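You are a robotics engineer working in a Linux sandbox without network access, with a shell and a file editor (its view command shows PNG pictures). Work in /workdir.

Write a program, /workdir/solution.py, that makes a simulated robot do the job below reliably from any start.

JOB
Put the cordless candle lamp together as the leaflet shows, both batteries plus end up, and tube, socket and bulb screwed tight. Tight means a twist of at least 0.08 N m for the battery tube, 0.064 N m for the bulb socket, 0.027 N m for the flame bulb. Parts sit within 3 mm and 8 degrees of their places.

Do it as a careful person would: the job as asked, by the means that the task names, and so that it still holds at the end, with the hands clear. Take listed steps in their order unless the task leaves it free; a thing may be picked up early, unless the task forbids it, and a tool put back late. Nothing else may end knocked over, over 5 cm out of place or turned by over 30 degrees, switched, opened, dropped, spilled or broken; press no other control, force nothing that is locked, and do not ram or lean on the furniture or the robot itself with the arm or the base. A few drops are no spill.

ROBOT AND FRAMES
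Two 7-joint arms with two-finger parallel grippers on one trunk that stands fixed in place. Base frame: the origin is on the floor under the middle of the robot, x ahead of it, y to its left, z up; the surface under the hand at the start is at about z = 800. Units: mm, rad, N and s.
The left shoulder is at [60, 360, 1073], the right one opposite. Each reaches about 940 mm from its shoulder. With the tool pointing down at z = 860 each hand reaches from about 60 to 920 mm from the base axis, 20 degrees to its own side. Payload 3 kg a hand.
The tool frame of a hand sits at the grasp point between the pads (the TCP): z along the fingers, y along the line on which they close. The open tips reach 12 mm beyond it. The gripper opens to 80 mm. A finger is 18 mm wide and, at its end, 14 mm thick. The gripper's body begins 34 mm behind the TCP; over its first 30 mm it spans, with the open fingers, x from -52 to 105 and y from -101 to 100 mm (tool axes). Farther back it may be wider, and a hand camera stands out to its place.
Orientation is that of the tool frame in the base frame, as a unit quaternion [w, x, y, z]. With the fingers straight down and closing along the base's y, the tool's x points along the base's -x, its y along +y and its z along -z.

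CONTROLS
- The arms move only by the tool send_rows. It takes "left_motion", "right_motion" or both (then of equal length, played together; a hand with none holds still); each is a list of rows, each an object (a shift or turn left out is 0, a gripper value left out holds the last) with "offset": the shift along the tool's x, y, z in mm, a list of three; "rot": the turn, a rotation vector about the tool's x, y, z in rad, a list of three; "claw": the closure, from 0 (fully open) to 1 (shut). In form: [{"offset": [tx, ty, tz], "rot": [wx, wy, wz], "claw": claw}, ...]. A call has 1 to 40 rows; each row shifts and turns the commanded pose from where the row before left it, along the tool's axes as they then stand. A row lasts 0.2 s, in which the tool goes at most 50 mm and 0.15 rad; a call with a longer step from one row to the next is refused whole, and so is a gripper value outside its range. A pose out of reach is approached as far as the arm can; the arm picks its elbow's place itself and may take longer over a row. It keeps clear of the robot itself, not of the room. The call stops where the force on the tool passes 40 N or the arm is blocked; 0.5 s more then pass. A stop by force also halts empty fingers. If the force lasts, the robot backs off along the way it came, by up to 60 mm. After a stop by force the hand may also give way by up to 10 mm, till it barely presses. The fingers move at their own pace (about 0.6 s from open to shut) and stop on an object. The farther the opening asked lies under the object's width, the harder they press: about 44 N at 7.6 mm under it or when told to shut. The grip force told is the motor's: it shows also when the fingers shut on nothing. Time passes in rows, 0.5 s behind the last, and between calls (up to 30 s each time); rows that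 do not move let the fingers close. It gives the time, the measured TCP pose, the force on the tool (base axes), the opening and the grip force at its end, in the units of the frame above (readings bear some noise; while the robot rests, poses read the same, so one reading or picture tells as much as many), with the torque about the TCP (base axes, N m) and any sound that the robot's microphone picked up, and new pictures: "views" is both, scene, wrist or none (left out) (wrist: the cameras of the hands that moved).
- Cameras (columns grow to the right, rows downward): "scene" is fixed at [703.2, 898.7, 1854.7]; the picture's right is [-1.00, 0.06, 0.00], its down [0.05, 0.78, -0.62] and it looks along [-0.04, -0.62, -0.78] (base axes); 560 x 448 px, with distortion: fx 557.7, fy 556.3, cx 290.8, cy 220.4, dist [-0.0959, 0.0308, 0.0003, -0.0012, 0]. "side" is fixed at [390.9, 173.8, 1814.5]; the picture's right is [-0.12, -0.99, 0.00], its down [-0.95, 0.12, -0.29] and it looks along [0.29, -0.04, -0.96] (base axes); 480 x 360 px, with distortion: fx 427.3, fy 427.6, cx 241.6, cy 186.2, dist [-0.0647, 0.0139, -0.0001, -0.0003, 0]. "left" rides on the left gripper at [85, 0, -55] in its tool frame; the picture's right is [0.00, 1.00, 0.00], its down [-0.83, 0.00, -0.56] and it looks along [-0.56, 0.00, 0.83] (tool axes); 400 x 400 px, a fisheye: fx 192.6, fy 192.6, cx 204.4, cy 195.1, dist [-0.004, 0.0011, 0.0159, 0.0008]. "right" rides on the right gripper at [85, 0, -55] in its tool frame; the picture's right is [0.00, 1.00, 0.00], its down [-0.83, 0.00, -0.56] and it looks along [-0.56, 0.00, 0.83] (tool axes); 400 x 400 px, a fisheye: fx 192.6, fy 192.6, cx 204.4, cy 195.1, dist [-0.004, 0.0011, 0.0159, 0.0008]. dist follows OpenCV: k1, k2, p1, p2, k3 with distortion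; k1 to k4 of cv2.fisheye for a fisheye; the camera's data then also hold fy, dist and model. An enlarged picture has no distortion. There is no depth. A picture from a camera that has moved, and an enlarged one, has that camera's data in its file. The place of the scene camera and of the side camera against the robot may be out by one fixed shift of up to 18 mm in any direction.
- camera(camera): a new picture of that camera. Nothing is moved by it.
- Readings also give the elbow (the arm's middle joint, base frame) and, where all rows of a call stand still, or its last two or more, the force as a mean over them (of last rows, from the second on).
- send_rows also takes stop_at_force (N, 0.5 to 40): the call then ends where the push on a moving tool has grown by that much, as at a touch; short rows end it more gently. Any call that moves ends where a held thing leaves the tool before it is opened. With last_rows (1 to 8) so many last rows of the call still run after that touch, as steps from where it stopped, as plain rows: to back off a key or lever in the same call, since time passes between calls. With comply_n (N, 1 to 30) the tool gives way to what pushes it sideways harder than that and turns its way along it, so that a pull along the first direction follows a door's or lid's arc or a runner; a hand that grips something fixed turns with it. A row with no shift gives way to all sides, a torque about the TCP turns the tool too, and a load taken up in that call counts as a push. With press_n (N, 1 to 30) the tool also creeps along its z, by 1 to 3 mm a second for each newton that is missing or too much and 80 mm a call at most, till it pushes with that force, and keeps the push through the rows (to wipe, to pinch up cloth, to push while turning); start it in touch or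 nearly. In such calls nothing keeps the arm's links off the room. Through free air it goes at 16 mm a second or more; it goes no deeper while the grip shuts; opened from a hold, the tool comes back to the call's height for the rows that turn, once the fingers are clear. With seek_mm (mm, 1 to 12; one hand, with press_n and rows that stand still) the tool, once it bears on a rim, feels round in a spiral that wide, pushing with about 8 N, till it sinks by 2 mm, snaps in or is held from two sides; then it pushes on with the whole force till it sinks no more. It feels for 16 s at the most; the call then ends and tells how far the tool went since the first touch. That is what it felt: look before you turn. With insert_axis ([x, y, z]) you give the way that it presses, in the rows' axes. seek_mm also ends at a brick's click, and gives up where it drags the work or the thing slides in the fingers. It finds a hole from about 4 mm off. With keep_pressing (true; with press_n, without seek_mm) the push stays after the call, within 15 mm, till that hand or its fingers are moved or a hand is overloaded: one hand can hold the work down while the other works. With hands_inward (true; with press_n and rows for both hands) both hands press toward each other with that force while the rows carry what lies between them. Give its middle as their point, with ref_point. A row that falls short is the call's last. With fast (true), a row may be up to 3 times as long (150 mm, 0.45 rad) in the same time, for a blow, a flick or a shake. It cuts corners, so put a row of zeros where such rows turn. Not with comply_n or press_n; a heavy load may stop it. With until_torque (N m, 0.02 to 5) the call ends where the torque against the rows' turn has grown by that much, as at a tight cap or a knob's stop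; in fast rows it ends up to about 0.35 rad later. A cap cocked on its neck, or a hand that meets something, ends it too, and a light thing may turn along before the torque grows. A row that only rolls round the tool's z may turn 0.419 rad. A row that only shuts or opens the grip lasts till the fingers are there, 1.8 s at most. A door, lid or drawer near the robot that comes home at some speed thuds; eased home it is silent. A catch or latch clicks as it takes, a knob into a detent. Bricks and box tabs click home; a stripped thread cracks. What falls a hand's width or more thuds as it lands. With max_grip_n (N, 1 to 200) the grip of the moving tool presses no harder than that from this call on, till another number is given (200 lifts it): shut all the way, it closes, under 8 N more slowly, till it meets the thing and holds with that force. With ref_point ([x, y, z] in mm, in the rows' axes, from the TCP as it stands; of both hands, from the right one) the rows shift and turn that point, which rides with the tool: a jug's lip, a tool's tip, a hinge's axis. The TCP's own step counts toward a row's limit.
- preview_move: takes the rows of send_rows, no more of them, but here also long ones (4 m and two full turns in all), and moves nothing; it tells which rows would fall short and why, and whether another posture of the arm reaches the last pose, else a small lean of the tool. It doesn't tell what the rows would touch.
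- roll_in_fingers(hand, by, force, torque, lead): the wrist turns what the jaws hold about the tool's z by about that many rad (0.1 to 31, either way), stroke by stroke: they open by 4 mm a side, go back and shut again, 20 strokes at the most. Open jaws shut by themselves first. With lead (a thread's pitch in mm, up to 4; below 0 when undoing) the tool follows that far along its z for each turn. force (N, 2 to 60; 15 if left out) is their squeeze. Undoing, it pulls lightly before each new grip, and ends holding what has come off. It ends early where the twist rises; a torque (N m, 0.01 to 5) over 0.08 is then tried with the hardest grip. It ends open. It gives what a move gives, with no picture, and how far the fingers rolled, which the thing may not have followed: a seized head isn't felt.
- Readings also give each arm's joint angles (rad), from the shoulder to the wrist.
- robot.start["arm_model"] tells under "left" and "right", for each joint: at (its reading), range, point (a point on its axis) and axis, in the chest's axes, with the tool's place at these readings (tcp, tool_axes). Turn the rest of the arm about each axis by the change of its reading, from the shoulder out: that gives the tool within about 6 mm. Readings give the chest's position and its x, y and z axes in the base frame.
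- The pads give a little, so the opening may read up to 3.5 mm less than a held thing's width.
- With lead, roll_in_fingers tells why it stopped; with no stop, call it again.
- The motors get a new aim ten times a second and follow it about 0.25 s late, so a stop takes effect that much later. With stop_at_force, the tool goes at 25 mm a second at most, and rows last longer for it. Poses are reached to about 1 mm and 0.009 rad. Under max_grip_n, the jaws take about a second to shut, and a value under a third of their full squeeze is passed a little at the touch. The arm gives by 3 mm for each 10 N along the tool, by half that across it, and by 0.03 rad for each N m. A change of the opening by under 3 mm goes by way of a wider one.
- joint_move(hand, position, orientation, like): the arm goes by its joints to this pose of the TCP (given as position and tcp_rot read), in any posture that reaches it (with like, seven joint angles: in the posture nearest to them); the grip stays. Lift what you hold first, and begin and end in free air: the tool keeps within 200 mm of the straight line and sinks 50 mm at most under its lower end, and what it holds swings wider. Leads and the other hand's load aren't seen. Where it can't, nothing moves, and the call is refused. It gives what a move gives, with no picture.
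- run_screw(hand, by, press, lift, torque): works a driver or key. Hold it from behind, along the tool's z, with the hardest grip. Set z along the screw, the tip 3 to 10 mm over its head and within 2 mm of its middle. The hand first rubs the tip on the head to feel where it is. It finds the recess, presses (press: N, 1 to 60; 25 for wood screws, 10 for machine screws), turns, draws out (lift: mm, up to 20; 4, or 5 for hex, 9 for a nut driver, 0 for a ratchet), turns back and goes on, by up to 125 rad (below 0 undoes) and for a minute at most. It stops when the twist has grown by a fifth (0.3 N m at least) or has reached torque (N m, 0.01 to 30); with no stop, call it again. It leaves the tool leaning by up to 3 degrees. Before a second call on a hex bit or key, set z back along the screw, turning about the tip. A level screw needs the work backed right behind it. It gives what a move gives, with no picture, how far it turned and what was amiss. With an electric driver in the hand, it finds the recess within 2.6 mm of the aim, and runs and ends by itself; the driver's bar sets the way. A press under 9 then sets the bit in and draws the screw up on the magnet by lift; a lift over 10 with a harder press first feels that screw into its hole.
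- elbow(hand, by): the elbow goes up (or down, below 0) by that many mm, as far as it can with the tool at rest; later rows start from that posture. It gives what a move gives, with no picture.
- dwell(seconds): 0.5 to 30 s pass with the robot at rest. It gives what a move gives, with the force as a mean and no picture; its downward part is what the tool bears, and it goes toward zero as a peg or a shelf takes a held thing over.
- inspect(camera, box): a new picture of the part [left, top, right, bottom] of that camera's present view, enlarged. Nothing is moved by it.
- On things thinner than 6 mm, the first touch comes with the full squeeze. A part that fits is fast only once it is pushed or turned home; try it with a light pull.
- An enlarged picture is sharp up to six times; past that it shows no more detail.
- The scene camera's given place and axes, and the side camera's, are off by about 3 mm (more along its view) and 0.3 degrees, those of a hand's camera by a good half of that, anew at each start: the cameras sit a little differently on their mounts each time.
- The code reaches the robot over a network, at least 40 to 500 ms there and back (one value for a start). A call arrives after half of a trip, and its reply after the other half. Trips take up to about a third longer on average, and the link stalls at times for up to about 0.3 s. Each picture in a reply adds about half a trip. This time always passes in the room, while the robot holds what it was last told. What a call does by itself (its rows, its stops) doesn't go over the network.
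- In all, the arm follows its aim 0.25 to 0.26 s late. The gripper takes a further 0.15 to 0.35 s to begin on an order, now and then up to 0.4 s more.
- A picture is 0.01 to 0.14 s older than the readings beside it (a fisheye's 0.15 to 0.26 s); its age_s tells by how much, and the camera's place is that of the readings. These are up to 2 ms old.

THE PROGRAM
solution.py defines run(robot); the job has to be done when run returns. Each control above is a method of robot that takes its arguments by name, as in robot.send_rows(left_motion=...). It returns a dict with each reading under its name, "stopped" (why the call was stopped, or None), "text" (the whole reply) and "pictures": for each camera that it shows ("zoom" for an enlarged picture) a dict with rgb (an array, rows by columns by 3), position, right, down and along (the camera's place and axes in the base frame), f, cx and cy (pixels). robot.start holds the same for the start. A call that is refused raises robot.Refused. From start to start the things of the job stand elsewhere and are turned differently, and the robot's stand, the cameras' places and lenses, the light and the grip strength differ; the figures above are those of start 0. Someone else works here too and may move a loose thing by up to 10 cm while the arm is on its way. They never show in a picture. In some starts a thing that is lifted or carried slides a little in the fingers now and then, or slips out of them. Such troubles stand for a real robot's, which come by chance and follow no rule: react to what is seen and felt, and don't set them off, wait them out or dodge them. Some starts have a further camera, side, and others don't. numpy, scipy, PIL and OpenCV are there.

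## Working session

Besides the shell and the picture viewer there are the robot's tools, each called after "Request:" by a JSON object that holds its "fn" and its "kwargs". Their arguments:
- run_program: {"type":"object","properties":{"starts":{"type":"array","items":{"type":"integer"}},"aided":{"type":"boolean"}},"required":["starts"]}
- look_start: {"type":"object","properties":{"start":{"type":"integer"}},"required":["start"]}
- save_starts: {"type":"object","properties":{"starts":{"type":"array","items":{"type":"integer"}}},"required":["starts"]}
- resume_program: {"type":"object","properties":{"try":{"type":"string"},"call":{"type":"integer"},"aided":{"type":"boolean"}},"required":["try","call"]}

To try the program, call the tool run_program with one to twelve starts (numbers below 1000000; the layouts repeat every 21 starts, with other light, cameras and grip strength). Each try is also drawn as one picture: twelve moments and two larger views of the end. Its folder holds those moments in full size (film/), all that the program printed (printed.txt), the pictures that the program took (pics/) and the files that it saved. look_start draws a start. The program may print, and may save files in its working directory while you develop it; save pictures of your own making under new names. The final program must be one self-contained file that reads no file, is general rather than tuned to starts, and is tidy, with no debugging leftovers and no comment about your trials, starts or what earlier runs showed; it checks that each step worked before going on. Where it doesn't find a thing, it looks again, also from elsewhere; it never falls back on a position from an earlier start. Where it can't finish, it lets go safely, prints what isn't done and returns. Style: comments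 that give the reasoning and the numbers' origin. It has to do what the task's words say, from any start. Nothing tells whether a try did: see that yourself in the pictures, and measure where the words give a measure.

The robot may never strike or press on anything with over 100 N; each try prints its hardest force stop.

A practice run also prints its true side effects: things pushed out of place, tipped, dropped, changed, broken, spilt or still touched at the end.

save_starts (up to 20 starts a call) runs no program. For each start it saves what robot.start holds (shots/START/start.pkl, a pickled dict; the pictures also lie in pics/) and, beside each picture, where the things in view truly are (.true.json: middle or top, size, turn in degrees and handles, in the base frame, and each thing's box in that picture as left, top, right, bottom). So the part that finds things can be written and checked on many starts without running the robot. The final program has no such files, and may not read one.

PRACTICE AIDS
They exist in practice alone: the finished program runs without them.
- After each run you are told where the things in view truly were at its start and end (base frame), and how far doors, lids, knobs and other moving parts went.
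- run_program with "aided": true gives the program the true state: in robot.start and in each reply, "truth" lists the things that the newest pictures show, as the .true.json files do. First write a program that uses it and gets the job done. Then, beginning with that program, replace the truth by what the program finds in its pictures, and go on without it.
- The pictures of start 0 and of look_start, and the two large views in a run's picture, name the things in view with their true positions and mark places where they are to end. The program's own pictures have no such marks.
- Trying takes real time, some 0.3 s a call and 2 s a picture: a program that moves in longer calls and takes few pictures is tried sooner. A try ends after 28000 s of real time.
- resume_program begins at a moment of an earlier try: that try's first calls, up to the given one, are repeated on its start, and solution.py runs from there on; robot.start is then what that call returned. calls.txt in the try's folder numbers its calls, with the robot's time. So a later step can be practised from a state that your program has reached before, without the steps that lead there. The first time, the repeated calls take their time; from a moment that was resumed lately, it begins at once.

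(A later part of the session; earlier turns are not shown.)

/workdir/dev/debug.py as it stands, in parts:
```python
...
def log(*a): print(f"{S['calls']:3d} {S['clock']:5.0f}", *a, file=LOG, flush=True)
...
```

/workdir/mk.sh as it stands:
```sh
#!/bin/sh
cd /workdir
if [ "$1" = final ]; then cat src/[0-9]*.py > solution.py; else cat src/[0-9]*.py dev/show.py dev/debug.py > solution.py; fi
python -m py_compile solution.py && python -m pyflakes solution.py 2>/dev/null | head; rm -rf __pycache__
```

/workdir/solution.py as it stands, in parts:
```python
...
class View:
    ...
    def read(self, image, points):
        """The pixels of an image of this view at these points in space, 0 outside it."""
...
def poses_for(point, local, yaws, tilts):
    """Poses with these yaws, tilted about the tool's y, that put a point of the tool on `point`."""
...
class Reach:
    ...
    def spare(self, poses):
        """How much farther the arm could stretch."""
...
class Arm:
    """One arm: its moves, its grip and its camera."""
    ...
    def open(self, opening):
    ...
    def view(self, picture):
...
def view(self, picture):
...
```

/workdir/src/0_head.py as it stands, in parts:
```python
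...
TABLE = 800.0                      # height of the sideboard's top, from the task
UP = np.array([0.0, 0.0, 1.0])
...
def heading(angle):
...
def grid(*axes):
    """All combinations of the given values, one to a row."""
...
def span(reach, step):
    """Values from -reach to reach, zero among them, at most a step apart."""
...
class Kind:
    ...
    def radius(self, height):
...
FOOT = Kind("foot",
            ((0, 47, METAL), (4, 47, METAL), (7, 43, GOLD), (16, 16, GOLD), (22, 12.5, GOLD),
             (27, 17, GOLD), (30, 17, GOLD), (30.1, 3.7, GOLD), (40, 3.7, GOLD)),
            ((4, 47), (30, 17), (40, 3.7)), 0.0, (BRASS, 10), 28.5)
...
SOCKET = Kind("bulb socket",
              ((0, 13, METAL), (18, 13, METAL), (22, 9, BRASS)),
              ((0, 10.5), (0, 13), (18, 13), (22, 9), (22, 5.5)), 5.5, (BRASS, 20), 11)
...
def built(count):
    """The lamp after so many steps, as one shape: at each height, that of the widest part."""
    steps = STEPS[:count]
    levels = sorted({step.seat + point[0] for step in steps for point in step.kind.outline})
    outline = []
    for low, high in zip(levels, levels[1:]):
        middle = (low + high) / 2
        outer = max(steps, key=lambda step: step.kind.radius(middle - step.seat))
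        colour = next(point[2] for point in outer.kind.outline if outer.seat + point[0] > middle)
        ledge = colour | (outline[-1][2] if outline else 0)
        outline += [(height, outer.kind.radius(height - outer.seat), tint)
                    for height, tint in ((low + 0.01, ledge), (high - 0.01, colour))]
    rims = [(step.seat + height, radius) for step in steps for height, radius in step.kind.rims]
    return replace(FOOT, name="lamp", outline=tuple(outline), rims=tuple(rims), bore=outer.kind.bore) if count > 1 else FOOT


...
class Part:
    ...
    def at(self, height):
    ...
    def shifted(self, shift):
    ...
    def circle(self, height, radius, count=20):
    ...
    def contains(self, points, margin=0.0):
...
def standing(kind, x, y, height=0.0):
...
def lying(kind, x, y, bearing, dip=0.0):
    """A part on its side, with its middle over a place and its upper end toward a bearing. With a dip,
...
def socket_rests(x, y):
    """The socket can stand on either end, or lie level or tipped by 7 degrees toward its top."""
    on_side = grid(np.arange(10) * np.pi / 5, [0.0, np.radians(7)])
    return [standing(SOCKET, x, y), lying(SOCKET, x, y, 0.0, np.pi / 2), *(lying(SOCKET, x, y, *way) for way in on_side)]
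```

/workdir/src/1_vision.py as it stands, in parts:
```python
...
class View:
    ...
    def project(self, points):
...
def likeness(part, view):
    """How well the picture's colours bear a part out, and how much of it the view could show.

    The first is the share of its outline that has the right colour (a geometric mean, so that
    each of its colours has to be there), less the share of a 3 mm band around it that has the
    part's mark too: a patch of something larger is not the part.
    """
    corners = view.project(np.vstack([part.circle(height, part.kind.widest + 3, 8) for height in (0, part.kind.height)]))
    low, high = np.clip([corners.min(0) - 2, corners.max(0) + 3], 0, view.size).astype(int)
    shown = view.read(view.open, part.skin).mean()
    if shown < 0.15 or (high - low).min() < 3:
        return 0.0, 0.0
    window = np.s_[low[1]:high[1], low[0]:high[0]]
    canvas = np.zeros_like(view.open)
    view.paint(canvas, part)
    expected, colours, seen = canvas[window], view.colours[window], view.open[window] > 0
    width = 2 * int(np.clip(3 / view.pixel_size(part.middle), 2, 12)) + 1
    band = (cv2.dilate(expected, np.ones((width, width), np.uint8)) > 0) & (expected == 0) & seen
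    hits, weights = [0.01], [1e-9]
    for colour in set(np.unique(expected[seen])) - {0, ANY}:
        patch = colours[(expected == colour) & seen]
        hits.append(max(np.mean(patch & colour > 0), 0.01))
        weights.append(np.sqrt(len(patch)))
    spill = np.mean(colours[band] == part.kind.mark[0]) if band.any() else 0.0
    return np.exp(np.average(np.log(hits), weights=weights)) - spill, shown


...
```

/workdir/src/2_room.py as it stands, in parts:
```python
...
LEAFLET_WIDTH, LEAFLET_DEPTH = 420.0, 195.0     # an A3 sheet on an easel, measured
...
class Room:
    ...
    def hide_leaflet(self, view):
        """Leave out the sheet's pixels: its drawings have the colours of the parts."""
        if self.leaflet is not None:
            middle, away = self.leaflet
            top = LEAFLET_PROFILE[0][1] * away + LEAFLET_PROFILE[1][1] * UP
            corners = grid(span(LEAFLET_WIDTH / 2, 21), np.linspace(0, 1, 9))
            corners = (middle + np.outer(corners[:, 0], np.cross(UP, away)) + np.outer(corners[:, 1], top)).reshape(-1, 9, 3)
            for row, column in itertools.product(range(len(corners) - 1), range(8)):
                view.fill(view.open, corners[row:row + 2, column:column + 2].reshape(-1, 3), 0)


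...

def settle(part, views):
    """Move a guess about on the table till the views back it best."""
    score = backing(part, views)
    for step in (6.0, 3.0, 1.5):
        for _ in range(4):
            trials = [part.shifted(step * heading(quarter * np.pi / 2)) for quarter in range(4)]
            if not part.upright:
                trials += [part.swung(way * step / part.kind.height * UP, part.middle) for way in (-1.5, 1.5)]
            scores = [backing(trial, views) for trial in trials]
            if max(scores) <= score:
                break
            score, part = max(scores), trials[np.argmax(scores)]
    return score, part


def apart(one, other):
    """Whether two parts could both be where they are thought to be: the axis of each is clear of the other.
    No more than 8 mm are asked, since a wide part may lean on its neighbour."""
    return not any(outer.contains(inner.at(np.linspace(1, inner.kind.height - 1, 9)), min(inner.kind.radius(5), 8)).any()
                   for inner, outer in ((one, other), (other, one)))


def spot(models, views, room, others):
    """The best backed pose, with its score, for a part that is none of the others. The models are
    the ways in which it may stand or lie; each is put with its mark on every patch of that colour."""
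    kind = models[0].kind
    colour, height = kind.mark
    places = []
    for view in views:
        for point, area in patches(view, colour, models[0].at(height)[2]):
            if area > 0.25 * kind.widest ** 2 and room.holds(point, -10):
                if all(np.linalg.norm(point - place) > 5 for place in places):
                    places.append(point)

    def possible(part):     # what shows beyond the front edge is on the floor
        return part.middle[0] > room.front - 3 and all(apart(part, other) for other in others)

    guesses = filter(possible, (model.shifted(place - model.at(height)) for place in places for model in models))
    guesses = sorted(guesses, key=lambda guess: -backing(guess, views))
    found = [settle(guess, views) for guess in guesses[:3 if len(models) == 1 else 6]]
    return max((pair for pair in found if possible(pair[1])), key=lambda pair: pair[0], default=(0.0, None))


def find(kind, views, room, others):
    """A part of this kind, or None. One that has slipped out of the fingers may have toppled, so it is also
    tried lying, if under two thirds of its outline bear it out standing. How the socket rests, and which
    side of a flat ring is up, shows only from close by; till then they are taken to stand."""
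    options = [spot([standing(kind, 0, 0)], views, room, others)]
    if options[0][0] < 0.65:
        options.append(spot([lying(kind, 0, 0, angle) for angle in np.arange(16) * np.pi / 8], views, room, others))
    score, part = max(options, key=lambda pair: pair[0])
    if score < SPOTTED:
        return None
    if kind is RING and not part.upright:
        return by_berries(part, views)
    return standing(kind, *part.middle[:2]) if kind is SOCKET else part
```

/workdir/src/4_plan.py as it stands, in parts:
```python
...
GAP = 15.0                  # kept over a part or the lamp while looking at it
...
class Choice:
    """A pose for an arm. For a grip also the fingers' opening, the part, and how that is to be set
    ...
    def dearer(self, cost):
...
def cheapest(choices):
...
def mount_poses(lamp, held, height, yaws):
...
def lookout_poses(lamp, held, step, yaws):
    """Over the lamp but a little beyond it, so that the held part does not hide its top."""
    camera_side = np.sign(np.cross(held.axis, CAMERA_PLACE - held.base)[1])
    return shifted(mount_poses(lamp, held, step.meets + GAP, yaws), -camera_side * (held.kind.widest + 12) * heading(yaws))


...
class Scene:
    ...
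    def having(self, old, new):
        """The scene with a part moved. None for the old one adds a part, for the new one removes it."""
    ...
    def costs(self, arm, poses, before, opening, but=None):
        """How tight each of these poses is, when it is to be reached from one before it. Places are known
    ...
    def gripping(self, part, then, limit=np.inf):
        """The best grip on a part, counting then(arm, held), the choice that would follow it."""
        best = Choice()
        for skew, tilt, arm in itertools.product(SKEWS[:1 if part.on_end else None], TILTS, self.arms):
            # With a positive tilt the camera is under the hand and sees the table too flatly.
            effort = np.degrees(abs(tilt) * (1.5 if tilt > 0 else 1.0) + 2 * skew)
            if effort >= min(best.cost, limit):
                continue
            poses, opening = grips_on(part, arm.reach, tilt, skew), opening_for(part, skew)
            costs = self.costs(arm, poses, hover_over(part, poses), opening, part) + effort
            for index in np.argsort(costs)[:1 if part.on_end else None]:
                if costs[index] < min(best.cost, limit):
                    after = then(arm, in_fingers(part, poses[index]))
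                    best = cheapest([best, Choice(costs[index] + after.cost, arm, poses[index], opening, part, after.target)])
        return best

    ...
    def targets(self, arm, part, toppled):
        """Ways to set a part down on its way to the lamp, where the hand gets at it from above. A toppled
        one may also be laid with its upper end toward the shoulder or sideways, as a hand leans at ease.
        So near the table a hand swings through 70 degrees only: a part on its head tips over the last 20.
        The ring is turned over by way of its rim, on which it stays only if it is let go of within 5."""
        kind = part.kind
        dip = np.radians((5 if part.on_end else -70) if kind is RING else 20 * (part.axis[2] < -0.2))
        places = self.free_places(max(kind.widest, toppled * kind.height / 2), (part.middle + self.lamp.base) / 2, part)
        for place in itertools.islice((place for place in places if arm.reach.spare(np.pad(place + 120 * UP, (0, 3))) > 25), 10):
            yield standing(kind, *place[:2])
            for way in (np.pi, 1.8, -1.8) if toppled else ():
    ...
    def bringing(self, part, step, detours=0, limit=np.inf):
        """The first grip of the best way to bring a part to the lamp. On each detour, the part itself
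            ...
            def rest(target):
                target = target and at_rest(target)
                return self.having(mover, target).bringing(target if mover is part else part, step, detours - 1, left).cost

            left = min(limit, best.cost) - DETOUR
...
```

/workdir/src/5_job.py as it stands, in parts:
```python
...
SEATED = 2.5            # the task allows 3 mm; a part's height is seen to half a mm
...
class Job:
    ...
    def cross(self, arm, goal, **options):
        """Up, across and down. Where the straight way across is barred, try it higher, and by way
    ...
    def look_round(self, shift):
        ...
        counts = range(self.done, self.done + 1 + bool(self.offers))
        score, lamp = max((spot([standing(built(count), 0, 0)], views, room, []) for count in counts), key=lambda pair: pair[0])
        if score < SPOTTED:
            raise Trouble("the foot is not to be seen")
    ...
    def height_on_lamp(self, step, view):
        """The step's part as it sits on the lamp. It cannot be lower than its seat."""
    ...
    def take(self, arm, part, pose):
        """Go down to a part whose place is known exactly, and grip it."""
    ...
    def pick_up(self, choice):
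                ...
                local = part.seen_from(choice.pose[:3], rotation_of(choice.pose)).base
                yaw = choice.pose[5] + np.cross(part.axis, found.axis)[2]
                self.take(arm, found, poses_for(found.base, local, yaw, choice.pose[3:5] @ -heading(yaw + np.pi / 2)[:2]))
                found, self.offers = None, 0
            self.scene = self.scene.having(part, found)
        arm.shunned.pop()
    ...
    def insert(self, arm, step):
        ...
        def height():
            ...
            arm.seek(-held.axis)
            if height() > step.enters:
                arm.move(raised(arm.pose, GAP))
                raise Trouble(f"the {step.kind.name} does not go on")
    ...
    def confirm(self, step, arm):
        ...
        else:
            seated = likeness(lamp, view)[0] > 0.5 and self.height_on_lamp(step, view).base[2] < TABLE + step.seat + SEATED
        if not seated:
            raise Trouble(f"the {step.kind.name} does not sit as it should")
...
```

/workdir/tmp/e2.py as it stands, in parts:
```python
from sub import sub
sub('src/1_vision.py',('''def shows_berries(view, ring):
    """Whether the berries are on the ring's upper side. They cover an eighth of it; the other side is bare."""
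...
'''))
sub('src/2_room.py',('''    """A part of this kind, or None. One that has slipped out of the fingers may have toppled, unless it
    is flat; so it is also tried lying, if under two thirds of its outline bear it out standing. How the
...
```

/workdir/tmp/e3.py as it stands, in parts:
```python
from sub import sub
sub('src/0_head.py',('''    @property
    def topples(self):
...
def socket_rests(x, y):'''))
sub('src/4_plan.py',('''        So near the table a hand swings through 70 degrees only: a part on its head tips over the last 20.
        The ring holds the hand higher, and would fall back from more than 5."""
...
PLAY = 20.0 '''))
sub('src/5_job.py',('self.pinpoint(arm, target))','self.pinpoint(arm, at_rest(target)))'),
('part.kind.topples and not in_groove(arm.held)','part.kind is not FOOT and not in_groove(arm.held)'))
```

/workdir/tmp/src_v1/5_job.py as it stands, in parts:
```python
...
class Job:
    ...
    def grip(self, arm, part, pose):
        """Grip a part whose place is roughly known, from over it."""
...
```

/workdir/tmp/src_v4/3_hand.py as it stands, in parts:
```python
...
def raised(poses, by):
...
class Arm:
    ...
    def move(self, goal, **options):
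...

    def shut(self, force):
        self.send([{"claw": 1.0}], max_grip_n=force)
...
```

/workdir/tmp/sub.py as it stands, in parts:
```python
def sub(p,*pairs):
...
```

```bash
cd /workdir; n=$(grep "> add bulb socket" runs/042_start155/log.txt | head -1 | cut -c1-3); tmp/lg.sh 042_start155 $n 252 260 "bulb socket" | head -90
```

```text
189 432 #38 v42 fit2 lamp moved [ 1.2 -0.6 0. ] s=0.63 like=0.92/1.00 err [0.3 0.8 0. ] tilt 0/0 local [ 0.5 1.2 176.8] 0.3
189 432 #39 v42 fit1 holly ring moved [ 0. 0. -6.7] s=0.52 like=0.87/1.00 err [ 0.3 0.8 -1.4] tilt 0/180 local [ 0.3 1.3 133.5] 0.3
189 432 > pick_up right bulb socket cost 50 [731.6, -57.2, 814.0, 0.0, -0.0, 1.11] -> None
193 445 . r n=19 {views: wrist} [ 731.3 -57.4 1000.1] F [0.1 1.1 0.5] w 45.6 
194 448 . r n=9 [730.8 -57.7 848.8] F [-0.4 -0.3 -0.3] w 45.6 
195 448 #40 v44 fit2 bulb socket moved [ 0.2 -0.3 0. ] s=0.56 like=0.93/1.00 err [0.8 0.5 0. ] tilt 0/0 local [-0.5 -0.5 49. ] -0.1
196 449 . r n=4 [731.5 -57.1 838.2] F [ 0.6 -0.4 0. ] w 45.6 
197 451 . r n=6 {stop_at_force: 4.0} [731.7 -57.4 813.4] F [0.4 0.9 1. ] w 45.6 
198 453 . r n=1 {max_grip_n: 30.0} [731.7 -57.4 813.4] F [-0.8 -0.4 -0.8] w 24.8 
198 453 > insert right bulb socket
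200 455 . r n=20 [ 730.7 -56.9 1002. ] F [-0.7 -0.1 0.2] w 0.0 [stopped in row 10 (right hand): the held thing left the tool; the commanded pose is now the measured one]
200 455 ! trouble in insert the bulb socket left the fingers
200 455 > survey
218 477 spot bulb socket in v45+7 0.51 [620. -2.9 800. ] [0.0, 0.0, 1.0] err [-1. 1.1 -2. ] tilt 0/97
218 477 spot bulb socket in v45+7 0.76 [615.2 -12.5 813. ] [0.55, 0.84, 0.0] err [0.2 0.7 0. ] tilt 90/97
218 477 > pick_up left bulb socket cost 5 [621.24, -3.27, 814.0, -0.0, 0.0, -1.96] -> None
220 512 . l n=22 {views: wrist} [ 621.6 -3.7 1001.8] F [ 0. 0.8 -0.1] w 46.2 
221 514 . l n=9 [621.9 -3.6 849.5] F [ 0.4 -0.1 -0.5] w 46.2 
222 514 #47 v54 fit2s bulb socket moved [ 3.7 -2.6 0. ] s=0.54 like=0.71/1.00 err [0.6 1.2 0.8] tilt 97/97 local [-10.4 -2.5 34.3] -97.4
222 514 > pick_up left bulb socket cost 82 [622.22, -1.73, 816.48, -0.38, 0.22, -2.1] -> None
224 526 . l n=15 {views: wrist} [ 622.7 -0.2 1004.5] F [-0.7 0. 0.4] w 46.2 
225 529 . l n=9 [621.4 -2.2 854.9] F [-0.3 -0.5 0. ] w 46.2 
226 529 #64 v56 fit2s bulb socket moved [0.4 0.6 0. ] s=0.53 like=0.66/1.00 err [1. 1.8 0.8] tilt 97/97 local [ 7. 0.4 40.5] -72.2
227 537 . l n=4 [622.9 -1.1 843.8] F [ 0. 0.6 -0.1] w 46.2 
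228 541 . l n=15 {stop_at_force: 4.0} [622.6 -1.7 816.8] F [-0.3 0.2 0.4] w 46.2 
229 542 . l n=1 {max_grip_n: 30.0} [622.6 -1.6 816.9] F [ 0.6 -0.8 0.2] w 24.9 
229 542 > insert left bulb socket
231 550 . l n=34 [676.9 -81.2 976.3] F [-0.4 -0.6 -0.5] w 24.8 
232 550 #87 v57 fit1 bulb socket moved [ 0. -0. 0.9] s=0.50 like=0.48/0.77 err [-0.8 -1. 3.2] tilt 0/0 local [-9. -0. 6.3] -72.1
232 550 #88 v57 fit1s bulb socket moved [0.5 0.2 0.8] s=0.51 like=0.50/0.77 err [-0.8 -1.1 3. ] tilt 3/0 local [-9. -0. 6.8] -69.2
232 550 #89 v57 fit2 lamp moved [-0.1 -1.3 0. ] s=0.65 like=0.76/0.51 err [-0.5 -0.3 0. ] tilt 0/0 local [-175.1 0. 32.8] -72.1
233 552 . l n=5 [653.7 -91.9 969.2] F [-0.6 -0.6 -0.9] w 24.8 
234 553 . l n=3 [653.3 -91.5 963.5] F [-0.1 -0.5 -0.1] w 24.8 
235 555 . l n=6 {stop_at_force: 4.0} [653.2 -91.6 959.3] F [0.4 0.2 0.5] w 24.7 ["touch 4; the commanded pose now lies on the rows line, as far along as the tool got"]
236 572 . l n=2 {press_n: 6, seek_mm: 3} [654. -92.4 958.6] F [-2.5 2.5 5.9] w 24.7 [the left tool went since the first touch: [0.7, -0.9, -0.6]]
237 574 . l n=4 [655. -92.5 968.8] F [ 0.4 -0.1 -6.2] w 24.7 
238 575 . l n=3 [653. -93.6 974.7] F [ 0.2 -0.8 -6.1] w 24.7 
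238 575 ! trouble in insert the bulb socket does not go on
238 575 > insert left bulb socket
240 579 . l n=17 [676.2 -82. 976.4] F [ 0.1 0.9 -6.9] w 24.7 
241 579 #90 v58 fit1 bulb socket moved [0. 0. 0.] s=0.54 like=0.94/0.74 err [-0.3 -0.4 2.3] tilt 0/0 local [-9. -0. 6.3] -72.1
241 579 #91 v58 fit1s bulb socket moved [-0.2 -0.1 -0.7] s=0.59 like=0.90/0.74 err [-0.3 -0.4 1.5] tilt 1/0 local [-9.8 -0. 6.3] -73.7
241 579 #92 v58 fit2 lamp moved [8.4 4.7 0. ] s=0.21 like=-0.42/0.63 err [-15.1 -5.6 -18. ] tilt 0/0 local [-172.1 -1.2 42.3] -72.2
242 579 ! trouble in insert the lamp is not where it was
242 579 > put_aside left
242 579 > set_down left bulb socket
244 589 . l n=39 [689.4 237.4 957.2] F [ 0.5 1.5 -1.9] w 24.9 [stopped in row 39 (left hand): the force on the tool passed its limit at 48 N (the readings are from after the stop); the commanded pose is now the measured one]
244 589 ! trouble in set_down the left arm met something
244 589 ! trouble in put_aside the left arm met something
244 589 > put_aside left
244 589 > set_down left bulb socket
246 594 . l n=19 [684.4 253.6 958.3] F [-0.3 -0.4 -6. ] w 24.9 [stopped in row 15 (left hand): the force on the tool passed its limit at 40 N (the readings are from after the stop); the commanded pose is now the measured one]
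246 594 ! trouble in set_down the left arm met something
246 594 ! trouble in put_aside the left arm met something
246 594 > put_aside left
246 594 > set_down left bulb socket
248 598 . l n=18 [686.2 223. 954.6] F [-1.1 0.5 -1.8] w 24.9 [stopped in row 14 (left hand): the force on the tool passed its limit at 40 N (the readings are from after the stop); the commanded pose is now the measured one]
248 598 ! trouble in set_down the left arm met something
248 598 ! trouble in put_aside the left arm met something
248 598 > put_aside left
248 598 > set_down left bulb socket
250 603 . l n=18 [690.3 237.7 951.9] F [-1.3 1.1 -1.3] w 24.9 [stopped in row 14 (left hand): the force on the tool passed its limit at 40 N (the readings are from after the stop); the commanded pose is now the measured one]
250 603 ! trouble in set_down the left arm met something
250 603 ! trouble in put_aside the left arm met something
250 603 > put_aside left
250 603 > set_down left bulb socket
252 607 . l n=19 [688.4 255.4 948.3] F [-1.4 0.5 -1.9] w 24.9 [stopped in row 15 (left hand): the force on the tool passed its limit at 42 N (the readings are from after the stop); the commanded pose is now the measured one]
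252 607 ! trouble in set_down the left arm met something
252 607 ! trouble in put_aside the left arm met something
252 607 > put_aside left
252 607 > set_down left bulb socket
```

```bash
cd /workdir; cat > tmp/e4.py <<'EOF'
from sub import sub
sub('src/3_hand.py',('''    def shut(self, force):''','''    def caught(self):
        """Try the held part with a light pull. If its thread has caught, the lamp comes along with its
        4 N or more, and is let down again."""
        low = self.pose
        self.move(raised(low, 6.0))
        if self.force < 3:
            return False
        self.move(raised(low, 1.0))
        return True

    def shut(self, force):'''))
sub('src/5_job.py',('''            if height() > step.enters:
                arm.move''','''            if height() > step.enters and not arm.caught():
                arm.move'''))
EOF
cd tmp && python e4.py; cd ..; grep -h "does not go on" runs/0[34]*/log.txt | grep -c "in insert"; grep -l "does not go on" runs/0[34]*/log.txt;  for f in $(grep -l "does not go on" runs/0[34]*/log.txt); do grep -B3 "in insert.*does not go on" $f | cut -c1-110 | sed -E 's/  +/ /g'; done | head -40
```

```text
1
runs/042_start155/log.txt
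236 572 . l n=2 {'press_n': 6, 'seek_mm': 3} [654. -92.4 958.6] F [-2.5 2.5 5.9] Tz 0.01 w 24.7 j 0.78 
237 574 . l n=4 [655. -92.5 968.8] F [ 0.4 -0.1 -6.2] Tz -0.01 w 24.7 j 0.77 0.69 0.12 1.58 -1.56 1.21 -
238 575 . l n=3 [653. -93.6 974.7] F [ 0.2 -0.8 -6.1] Tz 0.00 w 24.7 j 0.77 0.69 0.12 1.57 -1.54 1.23 -0
238 575 ! trouble in insert the bulb socket does not go on
```

```bash
cd /workdir; cat > dev/catch.py <<'EOF'
# ---- practice only: misjudge the threads' heights, so that the light pull has to tell ----
STEPS = tuple(replace(s, enters=s.seat + 0.5) if s.tight else s for s in STEPS)
_caught = Arm.caught
def caught(self):
    r = _caught(self); log('CAUGHT', r); return r
Arm.caught = caught
EOF
cat src/[0-9]*.py dev/show.py dev/debug.py dev/catch.py > solution.py
```

```text
(no output)
```

Request:
{"fn": "run_program", "kwargs": {"starts": [155,152,156], "aided": true}}

```text
start 155: the program ran to its end; ended at 543 s after 254 calls; force stops 0; side effects: none; picture: runs/043_start155/film.png
truly, at the start (base frame, mm): weighted lamp foot middle [666.0, 190.0, 820.0], turned 109.0 degrees; battery middle [640.0, -273.0, 825.0], turned 1.0 degrees; battery middle [832.0, -403.0, 825.0], turned -54.0 degrees; candle sleeve middle [734.0, -130.0, 848.0], turned -22.0 degrees; holly ring middle [633.0, 2.0, 808.0], turned 136.0 degrees; battery tube middle [801.0, -154.0, 860.0], turned 170.0 degrees; bulb socket middle [731.0, -58.0, 811.0], turned 173.0 degrees; flame bulb middle [896.0, -165.0, 829.0], turned -177.0 degrees; drilled parts block middle [730.0, -350.0, 810.0], turned -90.0 degrees; leaflet middle [889.0, 170.0, 933.0], turned -90.0 degrees
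truly, at the end (base frame, mm): weighted lamp foot middle [664.0, -85.0, 820.0], turned 80.0 degrees; battery middle [664.0, -84.0, 923.0], turned -1.0 degrees; battery middle [664.0, -84.0, 873.0], turned -51.0 degrees; candle sleeve middle [665.0, -85.0, 892.0], turned -79.0 degrees; holly ring middle [664.0, -85.0, 852.0], turned 107.0 degrees; battery tube middle [664.0, -85.0, 890.0], turned 161.0 degrees; bulb socket middle [664.0, -85.0, 954.0], turned 158.0 degrees; flame bulb middle [664.0, -85.0, 984.0], turned 169.0 degrees; drilled parts block middle [730.0, -350.0, 810.0], turned -90.0 degrees
truly, parts that move: top wrapping sideboard drawer slides from 0 (shut) to 308 (open) mm: 0 at the start, 0 to 0 on the way, 0 at the end; middle wrapping sideboard drawer slides from 0 (shut) to 308 (open) mm: 0 at the start, 0 to 0 on the way, 0 at the end; right wrapping sideboard door turns from 0 (shut) to 108 (open) degrees: 0 at the start, 0 to 0 on the way, 0 at the end
The lamp is together.
robot time 543 s, calls 254, real 525 s

start 152: the program ran to its end; ended at 556 s after 297 calls; force stops 0; side effects: lamp tube on the floor; picture: runs/043_start152/film.png
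truly, at the start (base frame, mm): weighted lamp foot middle [694.0, -80.0, 820.0], turned 140.0 degrees; battery middle [606.0, -380.0, 825.0], turned 35.0 degrees; battery middle [757.0, -235.0, 825.0], turned 28.0 degrees; candle sleeve middle [598.0, -8.0, 848.0], turned -86.0 degrees; holly ring middle [582.0, -133.0, 808.0], turned -93.0 degrees; battery tube middle [578.0, 98.0, 860.0], turned -167.0 degrees; bulb socket middle [641.0, 187.0, 811.0], turned 104.0 degrees; flame bulb middle [596.0, -207.0, 829.0], turned 53.0 degrees; leaflet middle [787.0, 229.0, 933.0], turned -88.0 degrees; drilled parts block middle [680.0, -300.0, 810.0], turned -90.0 degrees; top wrapping sideboard drawer middle [674.0, 250.0, 630.0], slid to 0.0 (shut 0.0, open 308.0)
truly, at the end (base frame, mm): weighted lamp foot middle [694.0, -80.0, 820.0], turned 140.0 degrees; battery middle [606.0, -380.0, 825.0], turned 35.0 degrees; battery middle [757.0, -235.0, 825.0], turned 28.0 degrees; candle sleeve middle [598.0, -8.0, 848.0], turned -86.0 degrees; holly ring middle [582.0, -133.0, 808.0], turned -93.0 degrees; battery tube middle [306.0, 204.0, 13.0], turned 124.0 degrees; bulb socket middle [641.0, 187.0, 811.0], turned 104.0 degrees; flame bulb middle [596.0, -207.0, 829.0], turned 53.0 degrees; drilled parts block middle [680.0, -300.0, 810.0], turned -90.0 degrees; tissue box middle [729.0, 601.0, 836.0], turned -72.0 degrees
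truly, parts that move: top wrapping sideboard drawer slides from 0 (shut) to 308 (open) mm: 0 at the start, 0 to 0 on the way, 0 at the end
Step 2, attempt 1: the battery tube left the fingers.
Step 2, attempt 2: the lamp is not where it was.
Step 2, attempt 3: the lamp is not where it was.
Step 2, attempt 4: the battery tube is not to be seen on the lamp.
Step 2, attempt 5: the lamp is not where it was.
Step 2, attempt 6: the lamp is not where it was.
Step 2, attempt 7: the lamp is not where it was.
Step 2, attempt 8: the battery tube is not to be seen on the lamp.
Step 2, attempt 9: the lamp is not where it was.
Step 2, attempt 10: the lamp is not where it was.
Step 2, attempt 11: the lamp is not where it was.
Step 2, attempt 12: the battery tube is not to be seen on the lamp.
Not done: battery tube, battery, battery, candle sleeve, holly ring, bulb socket, flame bulb.
robot time 556 s, calls 297, real 495 s

start 156: the program ran to its end; ended at 1091 s after 365 calls; force stops 0; side effects: none; picture: runs/043_start156/film.png
truly, at the start (base frame, mm): weighted lamp foot middle [833.0, -352.0, 820.0], turned -174.0 degrees; battery middle [562.0, -230.0, 825.0], turned 27.0 degrees; battery middle [568.0, -157.0, 825.0], turned -176.0 degrees; candle sleeve middle [585.0, -352.0, 848.0], turned -76.0 degrees; holly ring middle [677.0, -27.0, 808.0], turned -70.0 degrees; battery tube middle [745.0, -129.0, 860.0], turned -25.0 degrees; bulb socket middle [575.0, 118.0, 811.0], turned 106.0 degrees; flame bulb middle [830.0, -233.0, 829.0], turned -112.0 degrees; leaflet middle [829.0, 170.0, 933.0], turned -91.0 degrees; drilled parts block middle [680.0, -350.0, 810.0], turned -90.0 degrees
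truly, at the end (base frame, mm): weighted lamp foot middle [791.0, -358.0, 820.0], turned -135.0 degrees; battery middle [792.0, -358.0, 873.0], turned 15.0 degrees; battery middle [656.0, -259.0, 827.0], turned -160.0 degrees; candle sleeve middle [585.0, -352.0, 848.0], turned -76.0 degrees; holly ring middle [677.0, -27.0, 808.0], turned -70.0 degrees; battery tube middle [791.0, -358.0, 890.0], turned -34.0 degrees; bulb socket middle [575.0, 118.0, 811.0], turned 106.0 degrees; flame bulb middle [830.0, -233.0, 829.0], turned -112.0 degrees; drilled parts block middle [680.0, -350.0, 810.0], turned -90.0 degrees; tissue box middle [729.0, 552.0, 836.0], turned -72.0 degrees
truly, parts that move: top wrapping sideboard drawer slides from 0 (shut) to 308 (open) mm: 0 at the start, 0 to 0 on the way, 0 at the end; right wrapping sideboard door turns from 0 (shut) to 108 (open) degrees: 0 at the start, 0 to 0 on the way, 0 at the end
Step 4, attempt 1: the battery left the fingers.
Step 4, attempt 2: the battery does not sit as it should.
Step 4, attempt 3: there is no way to bring the battery to the lamp.
Step 4, attempt 4: there is no way to bring the battery to the lamp.
Step 4, attempt 5: there is no way to bring the battery to the lamp.
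Step 4, attempt 6: the battery is not where it was.
Step 4, attempt 7: there is no way to bring the battery to the lamp.
Step 4, attempt 8: the battery does not sit as it should.
Step 4, attempt 9: the battery does not sit as it should.
Step 4, attempt 10: there is no way to bring the battery to the lamp.
Step 4, attempt 11: there is no way to bring the battery to the lamp.
Step 4, attempt 12: there is no way to bring the battery to the lamp.
Not done: battery, candle sleeve, holly ring, bulb socket, flame bulb.
robot time 1091 s, calls 365, real 1090 s
```

```bash
cd /workdir; python tmp/sum.py '043*' 500; grep -h CAUGHT runs/043*/log.txt | tr '\n' ';'; echo; cat tmp/st_slip.py; tmp/lg.sh 043_start152 20 32 200 | tail -14; n=$(grep "left the tool" runs/043_start156/log.txt | head -1 | cut -c1-3); tmp/lg.sh 043_start156 $((n-8)) $((n+20)) 200 battery | head -24
```

```text
043_start152 297   556 31:SLIP[ 577.3   98.2 1080.7]row 9/27 | 31:heard: thud | 31:add the battery tube left the fingers | 55:add the lamp is not where it was | 78:add the lamp is not where it was | 102:add the battery tube is not to be seen on the lamp | 125:add the lamp is not where it was | 149:add the lamp is not where it was | 172:add the lamp is not where it was | 199:add the battery tube is not to be seen on the lamp | 223:add the lamp is not where it was | 246:add the lamp is not where it was | 269:add the lam
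043_start155 254   543 51:seek[1.3, 0.4, 0.1] | 176:seek[-1.4, -2.2, 1.1] | 219:seek[0.4, -1.8, 0.2]
043_start156 365  1091 51:seek[-0.4, 1.6, -0.5] | 109:SLIP[ 778.  -323.2 1022.3]row 19/25 | 109:heard: thud | 109:add the battery left the fingers | 133:add the battery does not sit as it should | 154:spot battery in v42+0 0.84 [ 649.6 -246.7  807.1] [0.39, -0. | 154:add there is no way to bring the battery to the lamp | 178:spot battery in v51+0 0.83 [ 649.6 -243.8  807.1] [0.35, -0. | 178:add there is no way to bring the battery to the lamp | 200:spot battery in v60+0 0.81 [ 647.  -244.3  807.1] [0.43, -0. | 200:add
 54   131 CAUGHT True;179   372 CAUGHT True;222   475 CAUGHT True; 54   143 CAUGHT True;
import glob,re
tot=0;rows=[]
for d in sorted(glob.glob('/workdir/runs/0[23]*')):
    try: L=open(d+'/log.txt').read().splitlines()
    except: continue
    if not L or 'END' not in L[-1]: continue
    tot+=1; out=[]
    for i,l in enumerate(L):
        if 'left the tool' in l and 'SABOT' not in L[i-1]:
            name=next((re.search(r'the (.*) left the fingers',x)[1] for x in L[i:i+4] if 'left the fingers' in x),'?')
            after=next((re.search(r'tilt \d+/(\d+)',x)[1] for x in L[i:] if f'spot {name} in' in x and 'tilt' in x),'?')
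            out.append(f"{name.split()[-1]}>{after}")
    if out: rows.append((d.split('/')[-1],out))
print(tot,len(rows),sum(len(o) for _,o in rows))
for r in rows: print(r[0],*r[1])
 20 24 > place_foot
 20 24 > pick_up right battery tube cost 0 [578.23, 97.16, 910.0, 0.0, 0.0, 1.58] -> None
 24 52 . r n=21 {views: wrist} [576.8 96.4 985.6] F [-0.2 0.5 -1. ] w 38.9 
 25 54 . r n=6 [578. 96.9 946.9] F [0.4 0.6 0.2] w 38.9 
 26 54 #1 v10 fit2 battery tube moved [-0.3 0.2 0. ] s=0.59 like=0.90/1.00 err [-0.1 -0.6 0. ] tilt 0/0 local [ -1. 0.1 146.6] -0.1
 27 56 . r n=4 [576.9 97.3 935.4] F [ 0.2 -0.4 0.4] w 38.9 
 28 58 . r n=7 {stop_at_force: 4.0} [576.9 97.3 909.1] F [ 0.8 -1.1 0.1] w 38.9 
 29 59 . r n=1 {max_grip_n: 30.0} [577. 97.2 909.1] F [-0.3 -0.4 -0.3] w 18.4 
 29 59 > insert right battery tube
 31 62 . r n=27 [ 577.3 98.2 1080.7] F [ 0.9 0.1 -0.9] w 0.0 [heard: thud, stopped in row 9 (right hand): the held thing left the tool; the commanded pose is now the measured one]
 31 62 ! trouble in insert the battery tube left the fingers
 31 62 > survey
102 250 . r n=16 {views: wrist} [ 567.4 -156.6 986.7] F [-0.9 1. 1.2] w 34.2 
103 253 . r n=8 [ 567. -155.6 877. ] F [-0.5 0.1 0.5] w 34.2 
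104 253 #17 v23 fit2 battery moved [ 1.1 -0.4 0. ] s=0.56 like=0.92/1.00 err [ 0.7 -0.4 0. ] tilt 0/0 local [ 1.5 -1.6 76.9] 0.3
105 256 . r n=4 [ 568.7 -156.9 866.3] F [0.7 0. 0.4] w 34.2 
106 258 . r n=6 {stop_at_force: 4.0} [ 568.6 -156.8 846.1] F [-0.3 0.7 0. ] w 34.2 
107 259 . r n=1 {max_grip_n: 30.0} [ 568.7 -156.8 846.1] F [-0.4 0.5 -1.2] w 13.2 
107 259 > insert right battery
109 264 . r n=25 [ 778. -323.2 1022.3] F [-0.3 -1. -0.6] w 0.3 [heard: thud, stopped in row 19 (right hand): the held thing left the tool; the commanded pose is now the measured one]
109 264 ! trouble in insert the battery left the fingers
109 264 > survey
127 289 spot battery in v24+7 0.25 [ 658.5 -269.5 800. ] [0.0, 0.0, 1.0] err [ 2.5 -10.5 -2. ] tilt 0/90
127 289 spot battery in v24+7 0.34 [ 647.3 -231.4 807.1] [0.34, -0.94, 0.0] err [ -0.2 4.1 -19.9] tilt 90/90
127 289 > confirm battery 
```

View /workdir/runs/043_start156/film.png

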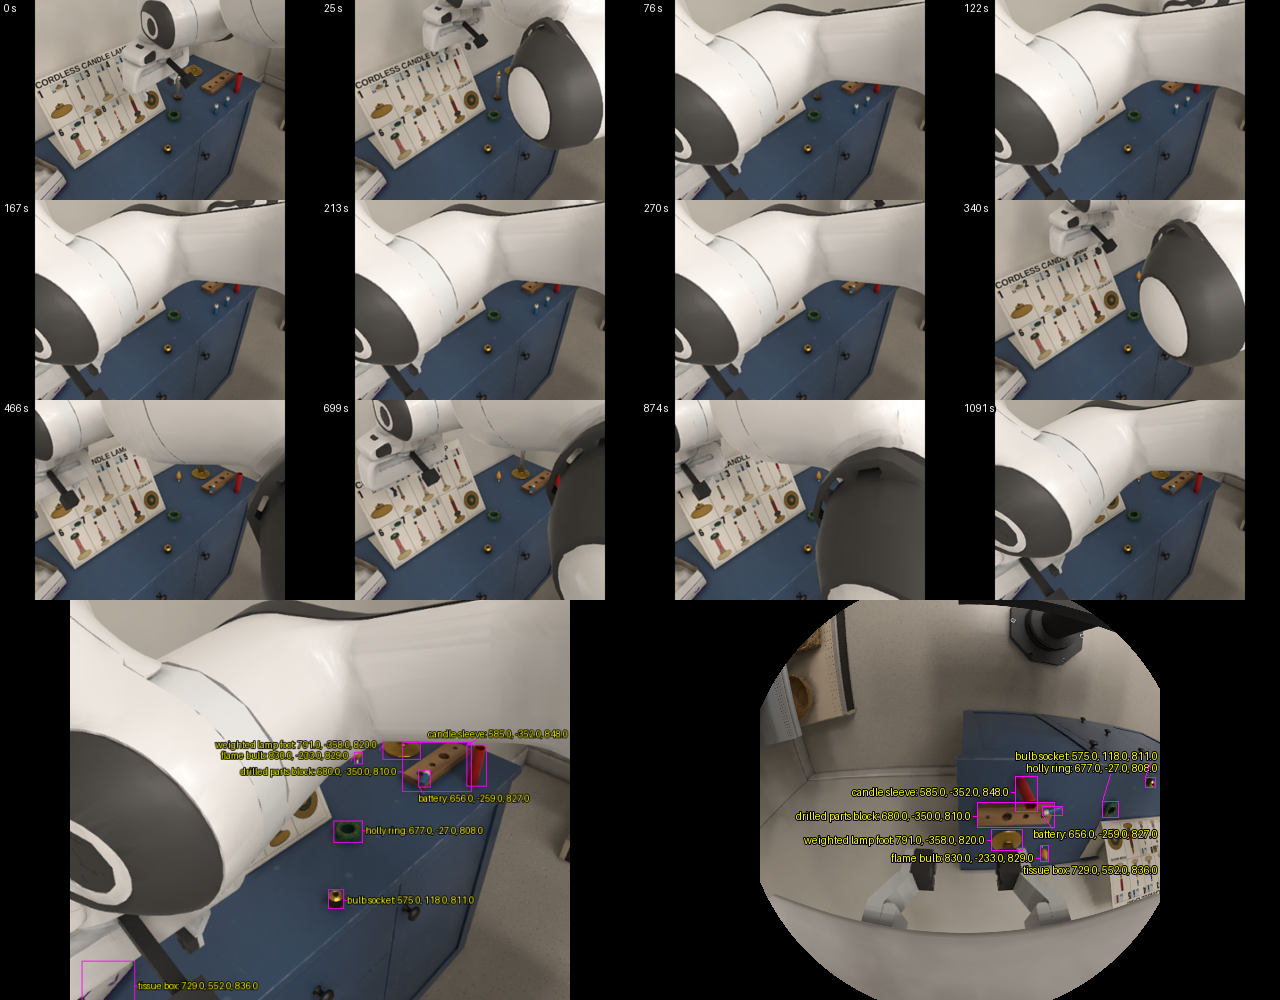

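```bash
cd /workdir; for f in src/[1-5]*.py; do python - "$f" <<'EOF'
import sys
p=sys.argv[1]; s=open(p).read().lstrip('\n'); open(p,'w').write('\n\n'+s.rstrip('\n')+'\n')
EOF
done; ./mk.sh final; python - <<'EOF'
import re,ast,collections
s=open('/workdir/solution.py').read(); t=ast.parse(s)
names=collections.Counter(re.findall(r'[A-Za-z_]\w*',s))
for n in ast.walk(t):
    if isinstance(n,(ast.FunctionDef,ast.ClassDef)) and names[n.name]<2: print('unused def',n.name)
    if isinstance(n,ast.Name) and isinstance(n.ctx,ast.Store) and names[n.id]<2: print('unused name',n.id)
    if isinstance(n,ast.Attribute) and isinstance(n.ctx,ast.Store) and names[n.attr]<2: print('unused attr',n.attr)
    if isinstance(n,ast.alias) and names[n.name.split('.')[-1]]<2 and not n.asname: print('unused import',n.name)
    if isinstance(n,ast.FunctionDef):
        used={m.id for m in ast.walk(n) if isinstance(m,ast.Name) and isinstance(m.ctx,ast.Load)}
        for a in n.args.args:
            if a.arg not in used and a.arg!='self': print('unused arg',n.name,a.arg)
        for m in ast.walk(n):
            if isinstance(m,ast.Name) and isinstance(m.ctx,ast.Store) and m.id not in used and m.id!='_': print('unused local',n.name,m.id)
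L=s.splitlines(); print(len(L),'lines; over 120:',[(i+1,len(l)) for i,l in enumerate(L) if len(l)>120])
EOF
```

```text
1789 lines; over 120: [(155, 124), (249, 121), (525, 121), (666, 125), (695, 121), (1170, 123), (1236, 126), (1308, 129), (1332, 123), (1475, 128), (1587, 122), (1731, 123)]
```

```bash
cd /workdir; cat > tmp/e5.py <<'EOF'
from sub import sub
sub('src/0_head.py',('''    return replace(FOOT, name="lamp", outline=tuple(outline), rims=tuple(rims), bore=outer.kind.bore) if count > 1 else FOOT
''','''    return replace(FOOT, name="lamp", outline=tuple(outline), rims=tuple(rims), bore=outer.kind.bore)
'''),('''    steps = STEPS[:count]
''','''    if count == 1:
        return FOOT
    steps = STEPS[:count]
'''),('''    on_side = grid(np.arange(10) * np.pi / 5, [0.0, np.radians(7)])
    return [standing(SOCKET, x, y), lying(SOCKET, x, y, 0.0, np.pi / 2), *(lying(SOCKET, x, y, *way) for way in on_side)]
''','''    ways = [(0.0, np.pi / 2), *grid(np.arange(10) * np.pi / 5, [0.0, np.radians(7)])]
    return [standing(SOCKET, x, y), *(lying(SOCKET, x, y, *way) for way in ways)]
'''))
sub('src/1_vision.py',('''    corners = view.project(np.vstack([part.circle(height, part.kind.widest + 3, 8) for height in (0, part.kind.height)]))
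''','''    ends = [part.circle(height, part.kind.widest + 3, 8) for height in (0, part.kind.height)]
    corners = view.project(np.vstack(ends))
'''))
sub('src/2_room.py',('''            corners = grid(span(LEAFLET_WIDTH / 2, 21), np.linspace(0, 1, 9))
            corners = (middle + np.outer(corners[:, 0], np.cross(UP, away)) + np.outer(corners[:, 1], top)).reshape(-1, 9, 3)
''','''            mesh = grid(span(LEAFLET_WIDTH / 2, 21), np.linspace(0, 1, 9))
            corners = (middle + mesh @ np.array([np.cross(UP, away), top])).reshape(-1, 9, 3)
'''),('''    return not any(outer.contains(inner.at(np.linspace(1, inner.kind.height - 1, 9)), min(inner.kind.radius(5), 8)).any()
                   for inner, outer in ((one, other), (other, one)))
''','''    def within(inner, outer):
        axis = inner.at(np.linspace(1, inner.kind.height - 1, 9))
        return outer.contains(axis, min(inner.kind.radius(5), 8)).any()

    return not (within(one, other) or within(other, one))
'''))
sub('src/4_plan.py',('''    return shifted(mount_poses(lamp, held, step.meets + GAP, yaws), -camera_side * (held.kind.widest + 12) * heading(yaws))
''','''    beyond = -camera_side * (held.kind.widest + 12) * heading(yaws)
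    return shifted(mount_poses(lamp, held, step.meets + GAP, yaws), beyond)
'''),('''                    best = cheapest([best, Choice(costs[index] + after.cost, arm, poses[index], opening, part, after.target)])
''','''                    grip = Choice(costs[index], arm, poses[index], opening, part, after.target)
                    best = cheapest([best, grip.dearer(after.cost)])
'''),('''        for place in itertools.islice((place for place in places if arm.reach.spare(np.pad(place + 120 * UP, (0, 3))) > 25), 10):
''','''        in_reach = (place for place in places if arm.reach.spare(np.pad(place + 120 * UP, (0, 3))) > 25)
        for place in itertools.islice(in_reach, 10):
'''),('''                return self.having(mover, target).bringing(target if mover is part else part, step, detours - 1, left).cost
''','''                scene = self.having(mover, target)
                return scene.bringing(target if mover is part else part, step, detours - 1, left).cost
'''))
sub('src/5_job.py',('''        score, lamp = max((spot([standing(built(count), 0, 0)], views, room, []) for count in counts), key=lambda pair: pair[0])
''','''        score, lamp = best_backed(spot([standing(built(count), 0, 0)], views, room, []) for count in counts)
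'''),('''                yaw = choice.pose[5] + np.cross(part.axis, found.axis)[2]
                self.take(arm, found, poses_for(found.base, local, yaw, choice.pose[3:5] @ -heading(yaw + np.pi / 2)[:2]))
''','''                yaw = choice.pose[5] + np.cross(part.axis, found.axis)[2]
                tilt = choice.pose[3:5] @ -heading(yaw + np.pi / 2)[:2]
                self.take(arm, found, poses_for(found.base, local, yaw, tilt))
'''),('''            seated = likeness(lamp, view)[0] > 0.5 and self.height_on_lamp(step, view).base[2] < TABLE + step.seat + SEATED
''','''            seated = (likeness(lamp, view)[0] > 0.5
                      and self.height_on_lamp(step, view).base[2] < TABLE + step.seat + SEATED)
'''))
sub('src/2_room.py',('''def settle(part, views):''','''def best_backed(pairs):
    """Of some pairs of a score and a part, that with the highest score."""
    return max(pairs, key=lambda pair: pair[0], default=(0.0, None))


def settle(part, views):'''),('''    return max((pair for pair in found if possible(pair[1])), key=lambda pair: pair[0], default=(0.0, None))
''','''    return best_backed((score, part) for score, part in found if possible(part))
'''),('''    score, part = max(options, key=lambda pair: pair[0])
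''','''    score, part = best_backed(options)
'''))
EOF
cd tmp && python e5.py; cd ..; ./mk.sh final; awk 'length>120{print NR}' solution.py; cp -r src tmp/src_v5; cp solution.py tmp/final_v5.py
```

```text
(no output)
```

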